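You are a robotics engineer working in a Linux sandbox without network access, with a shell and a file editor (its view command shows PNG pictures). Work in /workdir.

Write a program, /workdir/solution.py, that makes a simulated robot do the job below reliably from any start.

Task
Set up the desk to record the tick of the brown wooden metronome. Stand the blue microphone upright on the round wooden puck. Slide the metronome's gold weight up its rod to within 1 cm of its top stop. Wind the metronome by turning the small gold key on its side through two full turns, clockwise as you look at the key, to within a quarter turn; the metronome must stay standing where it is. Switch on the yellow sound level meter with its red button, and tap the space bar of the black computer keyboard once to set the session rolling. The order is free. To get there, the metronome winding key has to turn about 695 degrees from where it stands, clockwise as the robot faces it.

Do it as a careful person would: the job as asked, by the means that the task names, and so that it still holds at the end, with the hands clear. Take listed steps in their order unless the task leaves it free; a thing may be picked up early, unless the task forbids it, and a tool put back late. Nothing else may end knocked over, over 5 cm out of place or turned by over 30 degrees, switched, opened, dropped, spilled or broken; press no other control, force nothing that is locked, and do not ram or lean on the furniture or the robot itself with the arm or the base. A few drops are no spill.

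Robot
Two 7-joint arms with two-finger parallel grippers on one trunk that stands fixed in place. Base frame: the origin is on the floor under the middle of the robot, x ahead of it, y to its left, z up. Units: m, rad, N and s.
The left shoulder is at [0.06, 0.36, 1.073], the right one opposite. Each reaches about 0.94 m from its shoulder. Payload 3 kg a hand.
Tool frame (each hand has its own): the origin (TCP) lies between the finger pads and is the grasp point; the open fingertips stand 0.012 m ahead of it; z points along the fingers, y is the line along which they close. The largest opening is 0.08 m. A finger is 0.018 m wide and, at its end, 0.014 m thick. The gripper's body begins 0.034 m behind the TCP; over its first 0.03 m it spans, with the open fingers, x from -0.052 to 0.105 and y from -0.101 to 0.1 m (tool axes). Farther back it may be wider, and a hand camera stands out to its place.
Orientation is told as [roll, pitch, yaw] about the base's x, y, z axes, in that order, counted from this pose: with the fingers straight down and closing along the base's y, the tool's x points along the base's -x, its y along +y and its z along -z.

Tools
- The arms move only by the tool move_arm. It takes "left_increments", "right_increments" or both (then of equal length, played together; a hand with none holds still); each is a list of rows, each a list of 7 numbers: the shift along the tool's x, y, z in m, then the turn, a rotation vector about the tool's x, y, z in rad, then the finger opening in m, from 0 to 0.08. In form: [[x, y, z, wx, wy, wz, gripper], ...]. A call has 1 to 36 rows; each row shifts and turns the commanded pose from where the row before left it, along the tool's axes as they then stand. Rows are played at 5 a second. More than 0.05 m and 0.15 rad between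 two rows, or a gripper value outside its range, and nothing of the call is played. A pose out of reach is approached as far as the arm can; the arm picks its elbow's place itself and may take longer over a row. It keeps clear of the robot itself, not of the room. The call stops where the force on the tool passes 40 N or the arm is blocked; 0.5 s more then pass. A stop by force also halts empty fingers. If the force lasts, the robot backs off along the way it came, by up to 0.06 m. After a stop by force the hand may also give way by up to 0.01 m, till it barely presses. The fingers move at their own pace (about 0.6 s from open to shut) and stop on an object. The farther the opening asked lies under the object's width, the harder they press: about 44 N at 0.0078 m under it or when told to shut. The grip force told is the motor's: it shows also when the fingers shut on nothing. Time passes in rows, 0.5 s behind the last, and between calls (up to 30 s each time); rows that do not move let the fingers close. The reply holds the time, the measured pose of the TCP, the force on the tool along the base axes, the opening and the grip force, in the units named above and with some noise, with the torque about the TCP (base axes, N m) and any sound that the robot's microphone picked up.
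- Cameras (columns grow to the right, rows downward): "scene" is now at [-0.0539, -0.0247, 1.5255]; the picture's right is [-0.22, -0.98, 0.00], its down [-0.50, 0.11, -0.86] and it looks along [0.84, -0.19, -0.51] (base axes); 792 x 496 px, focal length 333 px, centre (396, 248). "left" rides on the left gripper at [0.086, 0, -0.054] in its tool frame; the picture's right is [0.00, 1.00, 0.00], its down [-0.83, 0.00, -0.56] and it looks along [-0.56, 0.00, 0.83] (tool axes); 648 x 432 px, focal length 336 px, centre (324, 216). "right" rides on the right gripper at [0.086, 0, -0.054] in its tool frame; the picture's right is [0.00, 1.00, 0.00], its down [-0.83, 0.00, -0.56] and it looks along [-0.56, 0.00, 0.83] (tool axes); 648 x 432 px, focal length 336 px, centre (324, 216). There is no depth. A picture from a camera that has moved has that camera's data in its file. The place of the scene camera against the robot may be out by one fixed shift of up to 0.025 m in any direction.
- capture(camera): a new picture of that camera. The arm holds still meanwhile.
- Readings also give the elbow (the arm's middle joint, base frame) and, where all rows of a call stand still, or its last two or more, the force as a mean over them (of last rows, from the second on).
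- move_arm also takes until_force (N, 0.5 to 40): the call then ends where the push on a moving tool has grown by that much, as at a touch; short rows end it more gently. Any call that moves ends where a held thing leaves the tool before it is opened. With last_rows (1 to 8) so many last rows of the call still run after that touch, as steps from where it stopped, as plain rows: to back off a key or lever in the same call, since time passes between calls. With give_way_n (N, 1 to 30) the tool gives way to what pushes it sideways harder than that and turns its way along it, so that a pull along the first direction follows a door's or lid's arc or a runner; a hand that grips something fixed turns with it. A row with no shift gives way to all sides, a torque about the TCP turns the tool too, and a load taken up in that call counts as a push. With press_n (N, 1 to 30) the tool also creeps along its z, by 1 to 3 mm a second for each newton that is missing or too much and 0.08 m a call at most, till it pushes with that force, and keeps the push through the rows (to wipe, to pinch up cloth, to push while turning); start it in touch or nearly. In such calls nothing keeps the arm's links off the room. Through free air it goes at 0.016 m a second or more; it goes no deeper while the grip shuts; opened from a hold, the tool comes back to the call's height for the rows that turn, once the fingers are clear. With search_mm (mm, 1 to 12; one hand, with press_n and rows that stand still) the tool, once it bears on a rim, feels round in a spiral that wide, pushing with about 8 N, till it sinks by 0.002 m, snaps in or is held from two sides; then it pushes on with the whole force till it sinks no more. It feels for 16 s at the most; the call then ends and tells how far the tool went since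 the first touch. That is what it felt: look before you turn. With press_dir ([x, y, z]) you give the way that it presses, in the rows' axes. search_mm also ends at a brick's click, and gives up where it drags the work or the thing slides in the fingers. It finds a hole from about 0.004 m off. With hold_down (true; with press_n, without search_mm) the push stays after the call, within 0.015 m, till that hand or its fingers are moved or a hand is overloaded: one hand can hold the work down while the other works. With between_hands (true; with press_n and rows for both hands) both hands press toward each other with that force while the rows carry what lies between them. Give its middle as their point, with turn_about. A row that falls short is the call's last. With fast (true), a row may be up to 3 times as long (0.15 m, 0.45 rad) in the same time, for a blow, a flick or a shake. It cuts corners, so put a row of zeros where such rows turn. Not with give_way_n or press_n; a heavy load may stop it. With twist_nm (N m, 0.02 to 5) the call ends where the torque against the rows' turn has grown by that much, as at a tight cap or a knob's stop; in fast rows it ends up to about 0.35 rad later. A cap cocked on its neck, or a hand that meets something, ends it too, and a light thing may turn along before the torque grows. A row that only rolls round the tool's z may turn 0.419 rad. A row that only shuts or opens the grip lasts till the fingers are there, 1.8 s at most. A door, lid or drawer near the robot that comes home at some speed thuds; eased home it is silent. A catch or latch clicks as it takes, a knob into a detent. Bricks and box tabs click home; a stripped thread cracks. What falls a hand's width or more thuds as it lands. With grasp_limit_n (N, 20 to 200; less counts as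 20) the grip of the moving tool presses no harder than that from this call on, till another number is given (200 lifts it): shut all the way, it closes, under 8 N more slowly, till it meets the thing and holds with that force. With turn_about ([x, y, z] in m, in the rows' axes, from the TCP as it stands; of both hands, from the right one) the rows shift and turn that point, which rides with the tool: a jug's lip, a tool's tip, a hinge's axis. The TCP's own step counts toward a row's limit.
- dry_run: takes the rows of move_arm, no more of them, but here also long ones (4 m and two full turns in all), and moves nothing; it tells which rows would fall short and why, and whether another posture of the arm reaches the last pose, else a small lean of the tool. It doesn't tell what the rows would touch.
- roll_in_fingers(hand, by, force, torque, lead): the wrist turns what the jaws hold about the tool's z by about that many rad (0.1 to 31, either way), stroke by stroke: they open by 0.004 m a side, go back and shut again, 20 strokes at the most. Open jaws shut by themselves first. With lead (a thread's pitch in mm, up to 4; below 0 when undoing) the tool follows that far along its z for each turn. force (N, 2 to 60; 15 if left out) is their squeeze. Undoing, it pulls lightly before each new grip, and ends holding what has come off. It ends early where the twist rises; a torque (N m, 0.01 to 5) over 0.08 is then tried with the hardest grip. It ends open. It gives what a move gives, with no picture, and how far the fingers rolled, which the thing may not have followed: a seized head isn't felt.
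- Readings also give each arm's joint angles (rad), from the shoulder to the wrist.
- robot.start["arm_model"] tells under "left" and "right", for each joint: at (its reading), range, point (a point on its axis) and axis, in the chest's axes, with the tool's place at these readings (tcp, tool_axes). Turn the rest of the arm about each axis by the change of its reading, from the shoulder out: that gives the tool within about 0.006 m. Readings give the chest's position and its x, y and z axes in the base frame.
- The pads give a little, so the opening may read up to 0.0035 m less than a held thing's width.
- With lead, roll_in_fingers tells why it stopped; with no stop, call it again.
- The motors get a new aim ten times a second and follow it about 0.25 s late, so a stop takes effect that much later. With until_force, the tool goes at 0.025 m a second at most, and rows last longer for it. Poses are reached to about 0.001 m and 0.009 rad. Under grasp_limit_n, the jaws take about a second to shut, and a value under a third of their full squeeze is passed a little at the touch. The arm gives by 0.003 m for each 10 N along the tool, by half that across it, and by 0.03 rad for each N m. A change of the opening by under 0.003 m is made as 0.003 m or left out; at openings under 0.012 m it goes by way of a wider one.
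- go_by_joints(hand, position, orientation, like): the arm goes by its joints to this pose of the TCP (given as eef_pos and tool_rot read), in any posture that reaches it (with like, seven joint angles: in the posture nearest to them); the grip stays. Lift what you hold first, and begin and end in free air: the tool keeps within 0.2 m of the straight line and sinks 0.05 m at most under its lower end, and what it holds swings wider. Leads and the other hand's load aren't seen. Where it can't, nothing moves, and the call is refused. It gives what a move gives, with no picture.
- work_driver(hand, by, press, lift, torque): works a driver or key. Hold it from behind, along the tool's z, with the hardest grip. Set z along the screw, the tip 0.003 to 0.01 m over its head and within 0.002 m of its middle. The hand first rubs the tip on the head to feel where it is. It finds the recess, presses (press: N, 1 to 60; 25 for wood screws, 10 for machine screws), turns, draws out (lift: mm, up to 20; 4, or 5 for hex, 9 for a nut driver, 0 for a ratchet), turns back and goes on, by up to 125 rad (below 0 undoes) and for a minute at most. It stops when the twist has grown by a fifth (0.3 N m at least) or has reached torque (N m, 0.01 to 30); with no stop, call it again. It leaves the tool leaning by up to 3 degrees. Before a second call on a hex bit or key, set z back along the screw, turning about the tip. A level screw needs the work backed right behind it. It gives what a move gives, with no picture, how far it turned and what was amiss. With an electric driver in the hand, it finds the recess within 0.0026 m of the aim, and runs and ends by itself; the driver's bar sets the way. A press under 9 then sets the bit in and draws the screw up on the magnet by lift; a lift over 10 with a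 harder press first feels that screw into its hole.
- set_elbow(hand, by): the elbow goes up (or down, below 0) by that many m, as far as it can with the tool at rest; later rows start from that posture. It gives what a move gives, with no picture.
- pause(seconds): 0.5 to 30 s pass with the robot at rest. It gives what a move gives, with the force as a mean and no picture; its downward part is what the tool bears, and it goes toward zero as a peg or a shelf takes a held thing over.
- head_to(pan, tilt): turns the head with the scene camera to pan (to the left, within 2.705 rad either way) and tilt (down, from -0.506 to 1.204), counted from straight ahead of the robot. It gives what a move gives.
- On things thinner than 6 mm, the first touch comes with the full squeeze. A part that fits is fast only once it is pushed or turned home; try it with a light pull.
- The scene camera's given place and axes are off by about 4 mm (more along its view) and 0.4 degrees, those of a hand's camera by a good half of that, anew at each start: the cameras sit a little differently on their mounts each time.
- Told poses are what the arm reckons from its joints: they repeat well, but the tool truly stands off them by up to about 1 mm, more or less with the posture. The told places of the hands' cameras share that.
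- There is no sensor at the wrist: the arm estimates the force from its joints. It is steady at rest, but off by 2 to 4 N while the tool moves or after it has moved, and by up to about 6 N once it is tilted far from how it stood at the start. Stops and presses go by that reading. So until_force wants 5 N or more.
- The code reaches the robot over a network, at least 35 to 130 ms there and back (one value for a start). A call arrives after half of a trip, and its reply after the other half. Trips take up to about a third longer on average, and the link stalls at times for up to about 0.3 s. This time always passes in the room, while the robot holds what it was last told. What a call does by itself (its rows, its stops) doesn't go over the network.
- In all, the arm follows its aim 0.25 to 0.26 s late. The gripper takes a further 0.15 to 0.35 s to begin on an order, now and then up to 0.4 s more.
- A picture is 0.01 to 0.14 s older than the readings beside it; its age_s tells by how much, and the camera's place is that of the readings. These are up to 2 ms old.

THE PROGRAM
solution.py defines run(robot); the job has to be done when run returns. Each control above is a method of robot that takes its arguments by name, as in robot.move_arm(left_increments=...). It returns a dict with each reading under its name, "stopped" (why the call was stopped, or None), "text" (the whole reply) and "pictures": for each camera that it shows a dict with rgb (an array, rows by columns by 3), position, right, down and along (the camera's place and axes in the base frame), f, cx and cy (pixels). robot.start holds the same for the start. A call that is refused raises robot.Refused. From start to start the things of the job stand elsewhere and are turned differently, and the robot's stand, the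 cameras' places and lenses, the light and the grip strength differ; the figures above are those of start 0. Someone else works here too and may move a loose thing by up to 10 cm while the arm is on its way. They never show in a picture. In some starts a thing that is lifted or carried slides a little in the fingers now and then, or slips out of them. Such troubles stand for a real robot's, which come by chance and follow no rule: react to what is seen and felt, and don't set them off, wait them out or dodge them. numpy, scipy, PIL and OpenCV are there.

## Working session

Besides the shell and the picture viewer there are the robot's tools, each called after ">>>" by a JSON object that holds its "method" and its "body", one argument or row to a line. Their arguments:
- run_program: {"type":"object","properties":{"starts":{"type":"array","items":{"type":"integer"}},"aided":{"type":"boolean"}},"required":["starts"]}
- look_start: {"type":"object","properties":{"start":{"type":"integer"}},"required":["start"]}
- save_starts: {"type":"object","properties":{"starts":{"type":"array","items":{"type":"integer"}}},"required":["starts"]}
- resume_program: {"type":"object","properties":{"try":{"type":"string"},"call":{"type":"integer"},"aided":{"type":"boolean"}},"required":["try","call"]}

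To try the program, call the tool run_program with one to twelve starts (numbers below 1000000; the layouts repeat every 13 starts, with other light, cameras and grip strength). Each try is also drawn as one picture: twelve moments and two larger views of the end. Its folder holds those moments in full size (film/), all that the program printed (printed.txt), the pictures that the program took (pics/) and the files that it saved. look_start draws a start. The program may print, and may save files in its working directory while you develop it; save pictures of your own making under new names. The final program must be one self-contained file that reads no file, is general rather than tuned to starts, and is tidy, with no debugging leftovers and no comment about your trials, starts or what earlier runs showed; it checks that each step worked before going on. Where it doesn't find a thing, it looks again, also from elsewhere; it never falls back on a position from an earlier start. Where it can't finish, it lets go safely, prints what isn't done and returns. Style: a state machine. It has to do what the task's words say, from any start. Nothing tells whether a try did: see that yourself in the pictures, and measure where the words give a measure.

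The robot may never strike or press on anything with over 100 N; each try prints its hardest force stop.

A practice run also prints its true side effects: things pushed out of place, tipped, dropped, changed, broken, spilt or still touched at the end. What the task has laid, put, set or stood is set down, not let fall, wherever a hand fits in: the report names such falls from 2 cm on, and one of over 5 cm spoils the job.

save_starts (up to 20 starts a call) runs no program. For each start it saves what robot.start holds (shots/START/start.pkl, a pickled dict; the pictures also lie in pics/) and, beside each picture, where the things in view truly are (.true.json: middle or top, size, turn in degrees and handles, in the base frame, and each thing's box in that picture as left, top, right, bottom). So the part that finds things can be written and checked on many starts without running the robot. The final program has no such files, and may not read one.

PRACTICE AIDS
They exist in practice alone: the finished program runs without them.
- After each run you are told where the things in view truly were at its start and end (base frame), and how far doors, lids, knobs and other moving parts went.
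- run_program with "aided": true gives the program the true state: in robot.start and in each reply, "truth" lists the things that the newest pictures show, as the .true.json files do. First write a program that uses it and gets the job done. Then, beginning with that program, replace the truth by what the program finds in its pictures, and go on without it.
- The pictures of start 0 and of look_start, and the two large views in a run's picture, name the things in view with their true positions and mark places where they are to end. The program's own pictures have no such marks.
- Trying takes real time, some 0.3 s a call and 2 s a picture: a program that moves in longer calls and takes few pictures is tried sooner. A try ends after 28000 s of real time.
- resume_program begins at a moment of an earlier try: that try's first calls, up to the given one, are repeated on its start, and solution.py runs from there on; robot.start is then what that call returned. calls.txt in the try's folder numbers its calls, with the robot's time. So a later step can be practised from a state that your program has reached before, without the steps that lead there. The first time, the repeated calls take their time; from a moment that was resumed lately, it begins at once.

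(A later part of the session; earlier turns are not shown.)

View /workdir/v/a.png

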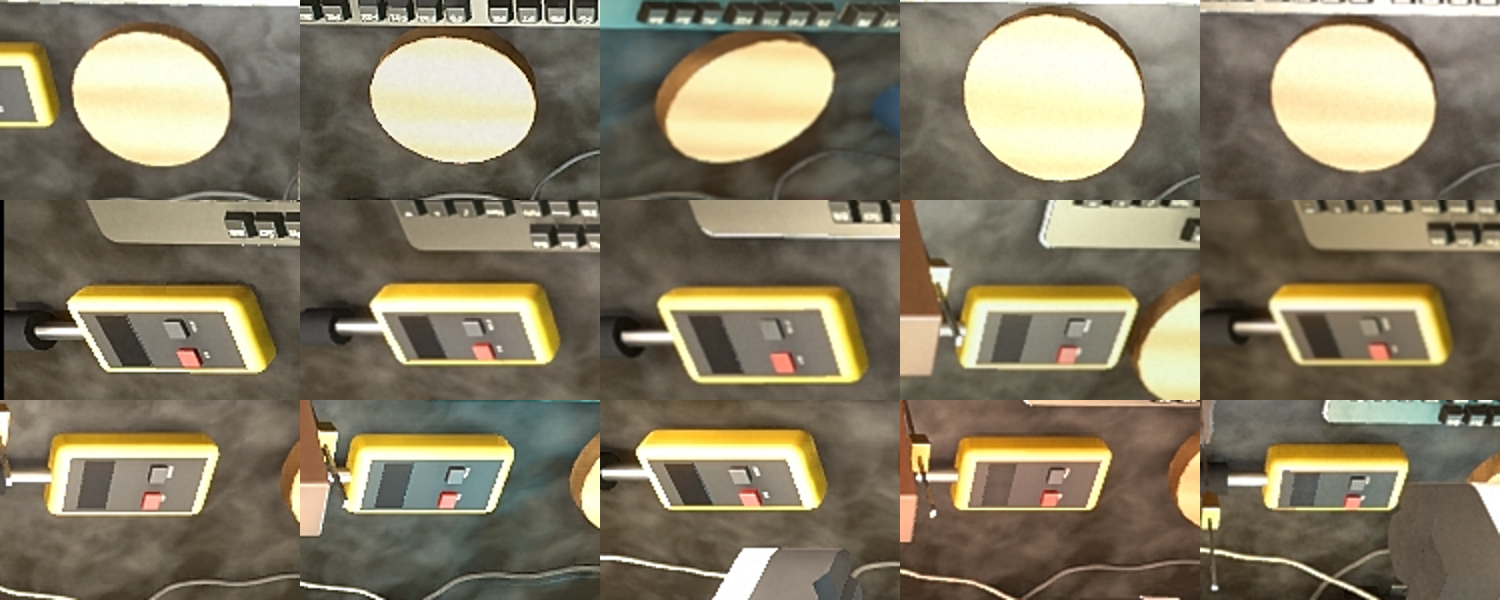

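```bash
cd /workdir; ls; ls dev runs v 2>/dev/null | head -150
```

```text
dev
pics
runs
shots
show.py
solution.py
start0
v
dev:
cal1.py
data.py
e1.py
e2.py
e3.py
e4.py
kin.py
lib0.py
mont.py
mounts.pkl
p1.py
p2.py
t1.py
t2.py
u.py

runs:
002_start0
003_start0
004_start0
005_start1
006_start10
006_start11
006_start2
006_start3
006_start4
006_start5
006_start6
006_start7
006_start8
006_start9

v:
a.png
m_left0.png
m_left1.png
m_right0.png
m_right1.png
m_scene0.png
m_scene1.png
```

```bash
cd /workdir; cat dev/p1.py; echo ------; cat dev/p2.py; echo -----; cat dev/data.py
```

```text
"""Set up the desk for recording the metronome.

The right hand switches on the level meter, raises the metronome's weight and
winds its key. The left hand stands the microphone on the puck and taps the
space bar. Things are found by colour in the hand cameras' pictures and then
measured by fitting their known shapes to the edges in those pictures.
"""
import warnings
from collections import namedtuple

import cv2
import numpy as np
from scipy import ndimage
from scipy.optimize import least_squares, minimize
from scipy.spatial import ConvexHull
from scipy.spatial.transform import Rotation

# ------------------------------------------------------------------ geometry

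X, Y, UP = np.eye(3)


def unit(v):
    return np.asarray(v, float) / np.linalg.norm(v)


def turn(axis, angle):
    return Rotation.from_rotvec(np.asarray(axis) * angle).as_matrix()


def frame(z, x):
    """Tool axes with the fingers along z and the camera on the side of x."""
    z = unit(z)
    x = unit(x - z * np.dot(x, z))
    return np.column_stack([x, np.cross(z, x), z])


def heading(angle):
    return np.array([np.cos(angle), np.sin(angle), 0.0])


def bearing(v):
    return float(np.arctan2(v[1], v[0]))


def wrap(angle, period=2 * np.pi):
    return (angle + period / 2) % period - period / 2


def span(a, b):
    """Horizontal distance between two points."""
    return float(np.hypot(a[0] - b[0], a[1] - b[1]))


def place(pose, points):
    """Points of a thing's own frame in the base frame; pose is x, y, z, yaw."""
    return np.asarray(points) @ turn(UP, pose[3]).T + pose[:3]


def box(xs, ys, zs):
    return np.array([[x, y, z] for z in zs for y in ys for x in xs], float)


def disc(radius, z, corners=24):
    a = np.linspace(0, 2 * np.pi, corners, endpoint=False)
    return np.column_stack([radius * np.cos(a), radius * np.sin(a), np.full(corners, z)])


def drum(radius, low, high):
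    return np.vstack([disc(radius, low), disc(radius, high)])


# -------------------------------------------------------------------- vision

# A convex piece of a thing: its corners, the colour direction in which it
# stands out from its surroundings (None: any), and the radius of its rounding.
Part = namedtuple("Part", "corners tint rounding", defaults=(None, 0.0))


class View:
    """A picture with its camera, corrected by the camera's mounting error."""

    def __init__(self, picture, mount=np.zeros(6), hidden=()):
        self.rgb = picture["rgb"].astype(np.float32)
        axes = np.column_stack([picture[k] for k in ("right", "down", "along")])
        self.eye = picture["position"] + axes @ mount[:3]
        self.axes = axes @ Rotation.from_rotvec(mount[3:]).as_matrix()
        self.f = picture["f"]
        self.centre = np.array([picture["cx"], picture["cy"]]) - 0.5
        self.size = self.rgb.shape[:2]
        self.free = ~self.cover(hidden)

    def depth(self, points):
        return np.maximum((np.asarray(points) - self.eye) @ self.axes[:, 2], 0.005)

    def project(self, points):
        across = (np.asarray(points) - self.eye) @ self.axes[:, :2]
        return self.centre + self.f * across / self.depth(points)[..., None]

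    def on_level(self, pixels, z):
        """Where the rays through these pixels meet the level z."""
        rays = (np.asarray(pixels) - self.centre) / self.f @ self.axes[:, :2].T + self.axes[:, 2]
        return self.eye + rays * ((z - self.eye[2]) / np.minimum(rays[..., 2:], -1e-3))

    def sees(self, pixels):
        u, v = np.moveaxis(np.round(pixels).astype(int), -1, 0)
        inside = (u > 1) & (v > 1) & (u < self.size[1] - 2) & (v < self.size[0] - 2)
        return inside & self.free[v * inside, u * inside]

    def read(self, pixels, image=None):
        """Values of the picture, or of an image of its size, at these pixels."""
        image = self.rgb if image is None else image.astype(np.float32)
        grid = np.asarray(pixels, np.float32).reshape(-1, pixels.shape[-2], 2)
        values = cv2.remap(image, grid, None, cv2.INTER_LINEAR, borderMode=cv2.BORDER_REPLICATE)
        return values.reshape(pixels.shape[:-1] + image.shape[2:])

    def cover(self, parts):
        """The pixels that these parts cover."""
        mask = np.zeros(self.size, np.uint8)
        for part in parts:
            pixels = np.clip(self.project(part.corners), -2000, 2000)
            cv2.fillConvexPoly(mask, cv2.convexHull(np.int32(pixels * 16)), 1, shift=4)
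        return mask > 0


def blocked(eye, points, part):
    """Which points lie behind or inside a part, seen from the eye."""
    planes = ConvexHull(part.corners, qhull_options="QJ").equations
    start = planes[:, :3] @ eye + planes[:, 3] - part.rounding
    slope = (points - eye) @ planes[:, :3].T + 1e-12
    cross = -start / slope
    enter = np.where(slope < 0, cross, 0.0).max(1)
    leave = np.where(slope > 0, cross, np.inf).min(1)
    return (enter < leave) & (enter < 0.99)


class Outline:
    """Points along the visible outlines of some parts, and the edges near them."""

    def __init__(self, view, parts, reach):
        self.view = view
        picks, offset = [], 0
        for part in parts:
            picks.append(self.trace(part, [other for other in parts if other is not part], offset))
            offset += len(part.corners)
        self.first, self.second, self.share, self.normals, self.tints, self.owner = (
            np.concatenate(column) for column in zip(*picks))
        self.rounding = np.concatenate([np.full(len(p.corners), p.rounding) for p in parts])[self.first]
        self.found = np.zeros(len(self.first), bool)
        self.edges = np.zeros((len(self.first), 2))
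        if len(self.first):
            self.search(self.pixels(parts), reach)

    def trace(self, part, others, offset):
        view = self.view
        pixels = view.project(part.corners)
        ring = cv2.convexHull(pixels.astype(np.float32), returnPoints=False)[:, 0]
        following = np.roll(ring, -1)
        sides = pixels[following] - pixels[ring]
        lengths = np.linalg.norm(sides, axis=1) + 1e-9
        ends = np.cumsum(lengths)
        stations = np.linspace(0, ends[-1], int(np.clip(ends[-1] / 3, 12, 240)), endpoint=False) + 0.1
        side = np.minimum(np.searchsorted(ends, stations), len(ring) - 1)
        share = 1 - (ends[side] - stations) / lengths[side]
        first, second = ring[side], following[side]
        points = part.corners[first] + (part.corners[second] - part.corners[first]) * share[:, None]
        normals = sides[side][:, ::-1] * [1, -1] / lengths[side, None]
        spots = view.project(points) + normals * (part.rounding * view.f / view.depth(points))[:, None]
        keep = view.sees(spots)
        for other in others:
            if other.tint is not None and other.tint == part.tint:
                keep &= view.read((spots + 2 * normals)[None], view.cover([other]))[0] < 0.1
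            else:
                keep &= ~blocked(view.eye, points, other)
        tints = np.tile(part.tint or (0.0, 0.0, 0.0), (keep.sum(), 1))
        return (first[keep] + offset, second[keep] + offset, share[keep], normals[keep], tints,
                np.full(keep.sum(), offset))

    def pixels(self, parts):
        corners = np.vstack([part.corners for part in parts])
        points = corners[self.first] + (corners[self.second] - corners[self.first]) * self.share[:, None]
        swell = self.rounding * self.view.f / self.view.depth(points)
        return self.view.project(points) + self.normals * swell[:, None]

    def search(self, spots, reach):
        """Find the best colour step across the outline within reach pixels."""
        steps = np.arange(-reach - 1.5, reach + 1.51, 0.5)
        grid = spots[:, None] + steps[:, None] * self.normals[:, None]
        along = (self.normals[:, ::-1] * [1, -1])[:, None]
        profile = sum(self.view.read(grid + k * along) for k in (-1.2, 0, 1.2)) / 3
        fall = profile[:, :-4] - profile[:, 4:]
        steps = steps[2:-2]
        strength = np.where(self.tints.any(1)[:, None], np.einsum("nsc,nc->ns", fall, self.tints),
                            np.linalg.norm(fall, axis=2) / 2)
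        before, here, after = strength[:, :-2], strength[:, 1:-1], strength[:, 2:]
        peaks = np.where((here >= before) & (here > after), here, 0.0)
        best = np.argmax(np.sqrt(np.maximum(peaks, 0)) * np.exp(-0.5 * (steps[1:-1] / reach) ** 2), axis=1)
        at = np.arange(len(best)), best
        self.found = peaks[at] > 4.0
        bend = np.minimum(before[at] - 2 * here[at] + after[at], -1e-6)
        shift = steps[1:-1][best] + 0.25 * np.clip((before[at] - after[at]) / bend, -1, 1)
        self.edges = spots + shift[:, None] * self.normals

    def misses(self, parts):
        """How far each outline point lies from its edge, in pixels."""
        return np.sum((self.pixels(parts) - self.edges) * self.normals, axis=1)

    def hits(self, parts):
        return self.found & (np.abs(self.misses(parts)) < 1.2)


def fit(views, shape, guess, spread, reaches=(8, 4, 2.5, 2)):
    """Fit shape(values) to the pictures' edges, starting from a guess that is good
    to about spread. Gives the values and the share of the outline that matches."""
    guess, spread = np.asarray(guess, float), np.asarray(spread, float)
    scaled = np.zeros(len(guess))
    for reach in reaches:
        outlines = [Outline(view, shape(guess + scaled * spread), reach) for view in views]

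        def errors(trial):
            parts = shape(guess + trial * spread)
            misses = np.concatenate([o.misses(parts)[o.found] for o in outlines])
            return np.concatenate([0.5 * misses / (1 + (4 * misses / reach) ** 2) ** 0.35, trial])

        scaled = least_squares(errors, scaled, max_nfev=12, ftol=1e-4).x
    values = guess + scaled * spread
    hits = np.concatenate([o.hits(shape(values)) for o in outlines])
    return values, float(hits.sum() / max(len(hits), 20))


def blobs(view, mask, least):
    """The connected patches of a mask that have at least so many pixels."""
    count, labels, stats, centres = cv2.connectedComponentsWithStats(np.uint8(mask & view.free))
    order = 1 + np.argsort(-stats[1:count, cv2.CC_STAT_AREA])
    return [(labels == k, centres[k]) for k in order[:10] if stats[k, cv2.CC_STAT_AREA] >= least]


def overlap(view, patch, parts):
    drawn = view.cover(parts) & view.free
    return np.count_nonzero(drawn & patch) / max(np.count_nonzero(drawn | patch), 1)


def match(view, patch, shape, guesses, steps):
    """The values with which shape(values) covers a patch best, and how well."""
    guess = np.array(max(guesses, key=lambda g: overlap(view, patch, shape(np.array(g)))))
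    if overlap(view, patch, shape(guess)) < 0.3:
        return guess, 0.0
    simplex = guess + np.vstack([np.zeros(len(steps)), np.diag(steps)])
    best = minimize(lambda values: -overlap(view, patch, shape(values)), guess, method="Nelder-Mead",
                    options={"initial_simplex": simplex, "xatol": 1e-3, "fatol": 2e-3, "maxfev": 120})
    return best.x, -best.fun


def colours(view, blur=1.0):
    """Hue in degrees, saturation (0 to 1) and value of each pixel, with the desk made grey."""
    rgb = cv2.GaussianBlur(view.rgb, (0, 0), blur)
    sample = rgb[::4, ::4][view.free[::4, ::4]]
    high, low = sample.max(1), sample.min(1)
    dull = sample[(high > 25) & (high < 190) & (low > 0.55 * high)]
    if len(dull) > 50:
        rgb = rgb / np.median(dull / dull.mean(1, keepdims=True), axis=0)
    hue, saturation, value = cv2.split(cv2.cvtColor(rgb, cv2.COLOR_RGB2HSV))
    return np.where(hue > 300, hue - 360, hue), saturation, value


def tidy(mask, close=3, drop=3):
    mask = cv2.morphologyEx(np.uint8(mask), cv2.MORPH_CLOSE, np.ones((close, close), np.uint8))
    return cv2.morphologyEx(mask, cv2.MORPH_OPEN, np.ones((drop, drop), np.uint8)) > 0


------
# ------------------------------------------------------------------- gripper

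DOWN = frame(-UP, -X)
WIDE = 0.08
BRIGHT = (0.33, 0.33, 0.33)
# A finger in the tool frame, y counted from its pad: the two white faces that
# the hand camera sees, and the room that the whole finger takes.
FINGER_FACES = (
    np.array([[0.009, 0.0138, 0.0101], [0.009, 0.0087, 0.0104], [0.009, 0.0089, -0.005],
              [0.009, 0.0139, -0.005]]),
    np.array([[0.009, 0.0152, -0.005], [0.009, 0.0077, -0.005], [-0.009, 0.0076, -0.0051],
              [-0.009, 0.0114, -0.0125], [0.009, 0.0236, -0.0175]]))
FINGER_ROOM = (
    box((-0.010, 0.010), (-0.002, 0.015), (-0.007, 0.012)),
    np.vstack([box((-0.010, 0.010), (0.006, 0.017), (-0.004,)), box((-0.012, 0.012), (0.018, 0.037), (-0.034,))]))


def finger_parts(pieces, tcp, axes, opening):
    return [Part(((piece + [0, opening / 2, 0]) * [1, side, 1]) @ axes.T + tcp, BRIGHT)
            for side in (1, -1) for piece in pieces]


def measure_mount(picture, tcp, axes, opening):
    """The hand camera's mounting error, from where it sees its own fingers."""
    view = View(picture)
    faces = finger_parts(FINGER_FACES, tcp, axes, opening)

    def shape(mount):
        seen_from = view.eye + view.axes @ mount[:3]
        back = view.axes @ Rotation.from_rotvec(mount[3:]).as_matrix() @ view.axes.T
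        return [face._replace(corners=(face.corners - seen_from) @ back + view.eye) for face in faces]

    spread = [0.002, 0.002, 0.003] + [0.003] * 3
    rough = [fit([view], shape, [0, down, along, 0, 0, 0], spread, (14, 8, 4, 2))
             for down, along in ((0, 0), (0, 0.005), (0, -0.005), (0.003, 0), (-0.003, 0))]
    return fit([view], shape, max(rough, key=lambda r: r[1])[0] * [1, 1, 1, 0, 0, 0], spread, (3, 2, 2))


-----
import sys;sys.path.insert(0,'/workdir/dev')
import pickle,json,glob,os,u,numpy as np
exec(''.join(open(f).read() for f in sorted(glob.glob('/workdir/dev/p[0-9].py'))))
CA=frame([-0.5624,0,0.8269],[0,1,0]);CAMP=np.array([0.0855,0,-0.0538])
def toolof(pic):
    R=np.c_[pic['right'],pic['down'],pic['along']]@CA.T
    return pic['position']-R@CAMP,R
MC='/workdir/dev/mounts.pkl';MOUNT=pickle.load(open(MC,'rb')) if os.path.exists(MC) else {}
def mount(s,h,d=None):
    if (s,h) not in MOUNT:
        if d is None:
            st=pickle.load(open(f'/workdir/shots/{s}/start.pkl','rb'))
            MOUNT[s,h]=measure_mount(st['pictures'][h],np.array(st[h+'_eef_pos']),Rotation.from_euler('xyz',st[h+'_tool_rot']).as_matrix()@DOWN,st[h+'_gripper_width'])
        else:
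            pic=u.load(f'{d}/000_{h}.png');MOUNT[s,h]=measure_mount(pic,*toolof(pic),0.0799)
        pickle.dump(MOUNT,open(MC,'wb'))
    return MOUNT[s,h]
def view(f,s,w=0.08,cal=True):
    pic=u.load(f);h='left' if 'left' in f else 'right'
    m=mount(s,h,None if os.path.exists(f'/workdir/shots/{s}') else os.path.dirname(f))[0]
    return View(pic,m*cal,finger_parts(FINGER_ROOM,*toolof(pic),w))
def shot(s,h,cal=True): return view(f'/workdir/shots/{s}/pics/000_{h}.png',s,cal=cal)
def truth(s):
    T={}
    for k in (s%13,s%13+13,s%13+26):
      for f in glob.glob(f'/workdir/shots/{k}/pics/*.true.json'):
        for t in json.load(open(f))['things']: T[t['name']]=t
    T['M']=np.array(T['metronome winding key']['pivot'])+[0.06,0,-0.03];T['M']=np.r_[T['M'],0]
    return T
def draw(v,parts,k=2,crop=None):
    im=cv2.resize(np.uint8(255*(v.rgb/255)**.8),None,fx=k,fy=k,interpolation=cv2.INTER_CUBIC)
    if parts:
        o=Outline(v,parts,2);px=o.pixels(parts)
        for p,h in zip(px,o.hits(parts)): cv2.circle(im,tuple(np.int32((p+.5)*k)),1,(0,255,0) if h else (255,0,255),-1)
        if crop and len(px):
            a=np.maximum(np.int32((px.min(0)-crop)*k),0);b=np.int32((px.max(0)+crop)*k);im=im[a[1]:b[1],a[0]:b[0]]
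    return u.Image.fromarray(im)
def sheet(ims,cols,out='/workdir/v/a.png'):
    w=max(i.width for i in ims);h=max(i.height for i in ims);M=u.Image.new('RGB',(w*cols,h*-(-len(ims)//cols)))
    for k,i in enumerate(ims): M.paste(i,(k%cols*w,k//cols*h))
    M.save(out)
```

```bash
cd /workdir; cat dev/lib0.py; echo ------; cat dev/e2.py; echo -----; cat dev/e3.py; echo ----; cat dev/e4.py; echo ---; cat dev/kin.py; echo ---; cat dev/u.py dev/mont.py
```

```text
import numpy as np, pickle, time, warnings
warnings.simplefilter('ignore')
from scipy.spatial.transform import Rotation as Rot
np.set_printoptions(precision=4,suppress=True,linewidth=200)
R0=np.diag([-1.,1,-1])
def frame(z,x):
    z=np.array(z,float);z/=np.linalg.norm(z);x=np.array(x,float);x-=z*(x@z);x/=np.linalg.norm(x)
    return np.c_[x,np.cross(z,x),z]
def rpy(R): return Rot.from_matrix(R@R0.T).as_euler('xyz')
class B:
    def __init__(s,robot):
        s.r=robot;s.last=robot.start;s.g={h:min(0.08,round(s.last[h+'_gripper_width']+0.0001,3)) for h in('left','right')};s.n=0
    def pose(s,h):
        return np.array(s.last[h+'_eef_pos']),Rot.from_euler('xyz',s.last[h+'_tool_rot']).as_matrix()@R0
    def log(s,h,tag=''):
        l=s.last
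        print(tag,'t',l['t'],h,l[h+'_eef_pos'],l[h+'_tool_rot'],'F',l[h+'_force'],'T',l[h+'_torque'],'w',l[h+'_gripper_width'],l[h+'_grasp_force'],'q',l[h+'_joint angles'],'STOP',l['stopped'],[x for x in l['text'].split('\n') if not x.startswith(('left_','right_','t:','chest','head')) and 'allow a turn' not in x])
    def rows(s,h,p,R=None,g=None,step=0.04,turn=0.14,hold=0):
        p0,Ra=s.pose(h);R=Ra if R is None else R;p=np.array(p,float)
        if g is not None: s.g[h]=g
        w=Rot.from_matrix(Ra.T@R).as_rotvec()
        n=int(max(1,np.ceil(np.linalg.norm(p-p0)/step),np.ceil(np.linalg.norm(w)/turn)))
        out=[]
        for i in range(n):
            Ri=Ra@Rot.from_rotvec(w*i/n).as_matrix()
            out.append([*map(float,Ri.T@(p-p0)/n),*map(float,w/n),s.g[h]])
        return out+[[0,0,0,0,0,0,s.g[h]]]*hold
    def play(s,h,rows,tag='',**k):
        for i in range(0,len(rows),36):
            s.last=s.r.move_arm(**{h+'_increments':rows[i:i+36]},**k)
            s.log(h,tag)
            if s.last['stopped']: break
        return s.last
    def go(s,h,p,R=None,g=None,step=0.04,turn=0.14,hold=0,tag='go',**k):
        return s.play(h,s.rows(h,p,R,g,step,turn,hold),tag,**k)
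    def grip(s,h,g,n=1,**k):
        s.g[h]=g
        return s.play(h,[[0,0,0,0,0,0,g]]*n,'grip',**k)
    def joints(s,h,p,R,like=None):
        k={} if like is None else {'like':list(like)}
        s.last=s.r.go_by_joints(hand=h,position=list(map(float,p)),orientation=list(map(float,rpy(R))),**k);s.log(h,'joints')
    def cap(s,c):
        r=s.r.capture(camera=c);s.last=dict(s.last,truth=r.get('truth'));return r['pictures'][c]
    def truth(s,*names):
        t=s.last.get('truth')
        if t is None: return
        if isinstance(t,dict): t=t.get('things',t)
        for x in t:
            if any(n in x['name'] for n in names): print('   TRUE',{k:v for k,v in x.items() if k in('name','centre','now','yaw','tilt')})
CAM=np.array([0.086,0,-0.054]);CA=frame([-0.5624,0,0.8269],[0,1,0])
def look(eye,target,down):
    a=np.array(target,float)-eye;a/=np.linalg.norm(a);d=np.array(down,float);d-=a*(d@a);d/=np.linalg.norm(d)
    R=np.c_[np.cross(d,a),d,a]@CA.T
    return np.array(eye)-R@CAM,R
------
def run(robot):
    b=B(robot)
    D=frame([0,0,-1],[-1,0,0])
    b.go('left',[0.5,0.4,1.1],D)
    W=frame([0,-1,-0.25],[0,0,1])
    b.go('right',[0.62,-0.18,1.05],frame([0,-1,-1],[0,0,1]))
    b.go('right',[0.70,-0.22,0.915],W,g=0.034)
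    b.go('right',[0.70,-0.272,0.905],W,step=0.015,hold=2); b.cap('right')
    b.grip('right',0.0,grasp_limit_n=20)
    b.grip('right',0.0,3); b.cap('right'); b.truth('metronome')
    for i in range(4):
        b.play('right',[[*(W.T@[0,0,0.004]),0,0,0,0.0]]*2+[[0,0,0,0,0,0,0]]*2); 
    b.cap('right'); b.truth('metronome')
    b.grip('right',0.034)
    b.go('right',[0.70,-0.22,0.93],W,step=0.02); b.cap('right'); b.truth('metronome')
    b.go('right',[0.55,-0.2,1.05],frame([0,-1,-1],[0,0,1]))
    b.go('right',[0.48,-0.33,0.95],D)
    K=frame([1,0,0],[0,0,1]); roll=lambda a:K@Rot.from_rotvec([0,0,np.radians(a)]).as_matrix()
    b.joints('right',[0.50,-0.33,0.85],K,like=[-0.85,1.0,0.7,2.5,2.75,1.55,-0.6])
    b.go('right',[0.575,-0.33,0.79],roll(-65),g=0.011); b.cap('right')
    a0=-65
    for a1 in (140,140,140,95):
        b.go('right',[0.590,-0.33,0.79],roll(a0),hold=2)
        b.go('right',[0.615,-0.33,0.79],roll(a0),step=0.008,hold=3,until_force=10); b.cap('right')
        b.grip('right',0.0); b.grip('right',0.0,3); b.truth('metronome')
        n=int(np.ceil((a1-a0)/12))
        for k in range(3): b.play('right',[[0,0,0,0,0,np.radians(a1-a0)/3/6,0.0]]*6+[[0,0,0,0,0,0,0]]*2,'roll')
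        b.cap('right'); b.truth('metronome')
        b.grip('right',0.012)
        b.go('right',[0.58,-0.33,0.79],step=0.012)
        b.play('right',[[0,0,0,0,0,-np.pi/9,0.012]]*9,'back'); a0=a1-180
        b.cap('right'); b.truth('metronome')
-----
def T(b,n):
    for x in b.last['truth']:
        if x['name']==n: b.known[n]=x
    return b.known.get(n)
def lean(az,th):
    d=np.array([np.cos(az),np.sin(az),0]);return frame(d*np.sin(th)+[0,0,-np.cos(th)],d)
def run(robot):
    b=B(robot);b.known={}
    for x in b.last['truth']: b.known[x['name']]=x
    D=frame([0,0,-1],[-1,0,0])
    b.go('left',[0.5,0.35,1.12],D)
    btn=np.array(T(b,'level meter power button')['handles'][0])
    b.go('right',[0.55,-0.25,1.12],Rot.from_euler('z',1.6).as_matrix()@D)
    R=lean(0,np.radians(30))
    b.go('right',[btn[0]-0.12,btn[1],1.06],R)
    tip=R@[-0.009,0,0.012]
    b.go('right',btn-tip+[-0.02,0,0.09],R); b.cap('right')
    b.go('right',btn-tip+[0,0,0.012],R,g=0.0,hold=3); b.cap('right')
    dn=[*(R.T@[0,0,-0.002]),0,0,0,0];up=[*(R.T@[0,0,0.012]),0,0,0,0]
    b.play('right',[dn]*12+[up]*2,'press',until_force=7,last_rows=2); print(b.last['text'][-400:])
    b.go('right',btn-tip+[-0.02,0,0.09],R,g=0.08); b.cap('right');b.truth('button')
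    b.go('right',[btn[0]-0.12,btn[1],1.06],R)
    b.go('right',[0.45,-0.4,1.1],R)
    # mic
    b.go('left',[0.55,0.3,1.12],Rot.from_euler('z',-1.6).as_matrix()@D)
    b.go('left',[0.65,0.22,1.1],lean(0,np.radians(40))); b.cap('left'); b.truth('microphone','puck')
    m=np.array(T(b,'ribbon microphone')['centre']);p=np.array(T(b,'record rest puck')['centre'])
    az=lambda p:np.arctan2(p[1]-0.36,p[0]-0.06)
    for k in range(3):
        R=lean(az(m),np.radians(45));g=np.array([m[0],m[1],0.911-0.02])
        b.go('left',g-R[:,2]*0.09,R); b.cap('left'); b.truth('microphone','puck')
        m2=np.array(T(b,'ribbon microphone')['centre'])
        if np.linalg.norm(m2-m)>0.004: m=m2;continue
        b.go('left',g,R,step=0.02,hold=1); b.cap('left'); b.truth('microphone','puck')
        m2=np.array(T(b,'ribbon microphone')['centre'])
        if np.linalg.norm(m2-m)>0.004: m=m2;b.go('left',g-R[:,2]*0.09,R);continue
        break
    b.grip('left',0.0);b.play('left',[[0]*7]*3)
    b.go('left',g+[0,0,0.04],step=0.01,hold=3); b.cap('left'); b.truth('microphone','puck')
    p=np.array(T(b,'record rest puck')['centre']);R=lean(az(p),np.radians(45))
    b.go('left',[p[0],p[1],g[2]+0.04],R,step=0.02,hold=3); b.cap('left');b.cap('scene'); b.truth('microphone','puck')
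    b.play('left',[[*(R.T@[0,0,-0.002]),0,0,0,0]]*16,'lower',until_force=6)
    b.play('left',[[0]*7]*3); b.truth('microphone','puck')
    b.grip('left',0.08)
    b.go('left',b.pose('left')[0]-R[:,2]*0.1,step=0.02); b.cap('left'); b.truth('microphone','puck')
    sb=np.array(T(b,'space bar')['handles'][0]);R=lean(0,np.radians(30));tip=R@[-0.009,0,0.012]
    b.go('left',[sb[0]-0.03,sb[1],1.02],R); b.cap('left')
    b.go('left',sb-tip+[-0.02,0,0.10],R); b.cap('left')
    b.go('left',sb-tip+[-0.001,0,0.012],R,g=0.0,hold=3); b.cap('left')
    dn=[*(R.T@[0,0,-0.002]),0,0,0,0];up=[*(R.T@[0,0,0.012]),0,0,0,0]
    b.play('left',[dn]*12+[up]*2,'press',until_force=7,last_rows=2)
    b.go('left',[0.5,0.3,0.95],R); b.last=robot.head_to(pan=0.1,tilt=0.35); b.cap('scene')
----
import json
def T(b,n):
    for x in b.last['truth']:
        if x['name']==n: b.known[n]=x
    return b.known.get(n)
def lean(az,th):
    d=np.array([np.cos(az),np.sin(az),0]);return frame(d*np.sin(th)+[0,0,-np.cos(th)],d)
def run(robot):
    b=B(robot);b.known={};L=open('log.txt','w')
    import builtins
    globals()['print']=lambda *a:builtins.print(*a,file=L,flush=True)
    for x in b.last['truth']: b.known[x['name']]=x
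    def cap(tag,c='left'):
        b.cap(c);print('CAP',tag);b.truth('microphone','puck')
        return np.array(T(b,'ribbon microphone')['centre']),np.array(T(b,'record rest puck')['centre'])
    D=frame([0,0,-1],[-1,0,0])
    b.go('right',[0.52,-0.30,1.13],D); b.cap('right')
    b.go('left',[0.60,0.20,1.13],D); m,p=cap('survey')
    b.go('left',[0.58,0.26,1.12],Rot.from_euler('z',-1.6).as_matrix()@D)
    b.go('left',[0.60,0.26,1.10],lean(0,np.radians(40)))
    az=lambda p:np.arctan2(p[1]-0.36,p[0]-0.06)
    for k in range(4):
        R=lean(az(m),np.radians(45));g=np.array([m[0],m[1],0.911-0.02]);d=np.array([np.cos(az(m)),np.sin(az(m)),0])
        ok=True
        for tag,off,st in (('pre1',-0.13*d+[0,0,0.09],0.04),('pre2',-0.05*d+[0,0,0.055],0.03),('at',0*d,0.02)):
            b.go('left',g+off,R,step=st); m2,p=cap(tag)
            if np.linalg.norm(m2-m)>0.004:
                m=m2;ok=False;b.go('left',g-0.1*d+[0,0,0.1]);break
        if ok: break
    b.grip('left',0.0);b.play('left',[[0]*7]*3)
    b.go('left',g+[0,0,0.038],step=0.01,hold=3); m,p=cap('lifted')
    a=b.pose('left')[0]
    for f in (0.33,0.66,1):
        e=np.array([p[0],p[1],a[2]]);q=a+(e-a)*f;R=lean(az(q),np.radians(45))
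        b.go('left',q,R,step=0.02,hold=3); m,p=cap('carry')
    b.play('left',[[*(R.T@[0,0,-0.002]),0,0,0,0]]*16,'lower',until_force=6)
    b.play('left',[[0]*7]*3); cap('down')
    b.grip('left',0.08)
    b.go('left',b.pose('left')[0]-R[:,2]*0.08,step=0.02); cap('back')
    b.go('left',b.pose('left')[0]+[-0.09,0,0.04]); cap('back2')
---
import numpy as np, pickle
from scipy.spatial.transform import Rotation as Rot
from scipy.optimize import least_squares
st=pickle.load(open('/workdir/shots/0/start.pkl','rb'))
CH=np.array([0,0,1.073])
def fk(hand,q):
    m=st['arm_model'][hand]
    R=np.eye(3);t=np.zeros(3);pts=[]
    for i in range(7):
        p=np.array(m['point'][i]);a=np.array(m['axis'][i]);a/=np.linalg.norm(a)
        pts.append(R@p+t+CH)
        Ri=Rot.from_rotvec(a*(q[i]-m['at'][i])).as_matrix()
        t=R@(p-Ri@p)+t;R=R@Ri
    return R@np.array(m['tcp'])+t+CH, R@np.array(m['tool_axes']).T,pts
def frame(z,x):
    z=np.array(z,float);z/=np.linalg.norm(z);x=np.array(x,float);x-=z*(x@z);x/=np.linalg.norm(x)
    return np.c_[x,np.cross(z,x),z]
def ik(hand,p,R,q0=None,w=0.003):
    m=st['arm_model'][hand];rg=np.array(m['range'])
    q0=np.array(m['at'] if q0 is None else q0)
    def f(q):
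        a,B,_=fk(hand,q)
        return np.r_[a-p,0.3*Rot.from_matrix(B@R.T).as_rotvec(),w*(q-q0)]
    r=least_squares(f,np.clip(q0,rg[:,0]+1e-3,rg[:,1]-1e-3),bounds=(rg[:,0],rg[:,1]))
    return r.x,np.linalg.norm(r.fun[:6])
if __name__=='__main__':
    np.set_printoptions(precision=2,suppress=True,linewidth=200)
    rng=np.random.default_rng(0)
    def show(n,hand,p,R):
        print(n)
        for k in range(6):
            rg=np.array(st['arm_model'][hand]['range'])
            q,e=ik(hand,np.array(p),R,None if k==0 else rng.uniform(rg[:,0],rg[:,1])*0.6)
            if e<0.003: _,_,P=fk(hand,q);print('  ',k,q,round(e,4),'elbow',P[3],'wrist',P[4])
    for p in [(0.57,-0.28,0.79),(0.62,-0.33,0.79),(0.67,-0.28,0.79)]:
        show(f'key right {p}','right',p,frame([1,0,0],[0,0,1]))
    for p in [(0.65,-0.23,0.9),(0.75,-0.23,0.9),(0.7,-0.28,0.9)]:
        for h in ['left','right']:
            show(f'weight {h} {p}',h,p,frame([0,-1,-0.25],[0,0,1]))
---
import numpy as np, json, cv2, pickle, glob
from PIL import Image, ImageDraw
np.set_printoptions(precision=4,suppress=True,linewidth=200)
def load(f):
    d=json.load(open(f[:-4]+'.json'));d={k:(np.array(v) if isinstance(v,list) else v) for k,v in d.items()}
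    d['rgb']=np.array(Image.open(f).convert('RGB'));return d
def proj(p,P):
    d=np.array(P,float)-p['position'];z=d@p['along']
    return np.stack([p['cx']+p['f']*(d@p['right'])/z,p['cy']+p['f']*(d@p['down'])/z],-1)
def ray(p,uv):
    return p['along']+(uv[0]-p['cx'])/p['f']*p['right']+(uv[1]-p['cy'])/p['f']*p['down']
def hit(p,uv,ax,val):
    r=ray(p,uv);return p['position']+r*(val-p['position'][ax])/r[ax]
def tri(obs):
    A=np.zeros((3,3));b=np.zeros(3)
    for p,uv in obs:
        r=ray(p,uv);r/=np.linalg.norm(r);M=np.eye(3)-np.outer(r,r);A+=M;b+=M@p['position']
    return np.linalg.solve(A,b)
def zoom(f,box,k,grid=20):
    im=Image.open(f).convert('RGB').crop(box);im=im.resize((im.width*k,im.height*k),Image.BICUBIC)
    im=im.point(lambda v:255*(v/255)**0.75);d=ImageDraw.Draw(im)
    for x in range(-(-box[0]//grid)*grid,box[2],grid):
        for y in range(-(-box[1]//grid)*grid,box[3],grid):
            X,Y=(x-box[0])*k,(y-box[1])*k;d.line([X-2,Y,X+2,Y],fill=(0,255,255));d.line([X,Y-2,X,Y+2],fill=(0,255,255))
        d.text(((x-box[0])*k,0),str(x),fill=(0,255,255))
    for y in range(-(-box[1]//grid)*grid,box[3],grid): d.text((0,(y-box[1])*k),str(y),fill=(0,255,255))
    return im
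def side(ims,out):
    M=Image.new('RGB',(sum(i.width for i in ims),max(i.height for i in ims)));x=0
    for i in ims: M.paste(i,(x,0));x+=i.width
    M.save(out)
import sys
from PIL import Image, ImageDraw
out=sys.argv[1];cols=int(sys.argv[2]);sc=float(sys.argv[3]);fs=sys.argv[4:]
w,h=int(648*sc),int(432*sc)
M=Image.new('RGB',(w*cols,h*((len(fs)+cols-1)//cols)))
for i,f in enumerate(fs):
    im=Image.open(f).convert('RGB').resize((w,h),Image.LANCZOS);ImageDraw.Draw(im).text((2,2),f[-34:],fill=(255,0,255))
    M.paste(im,((i%cols)*w,(i//cols)*h))
M.save(out)
```

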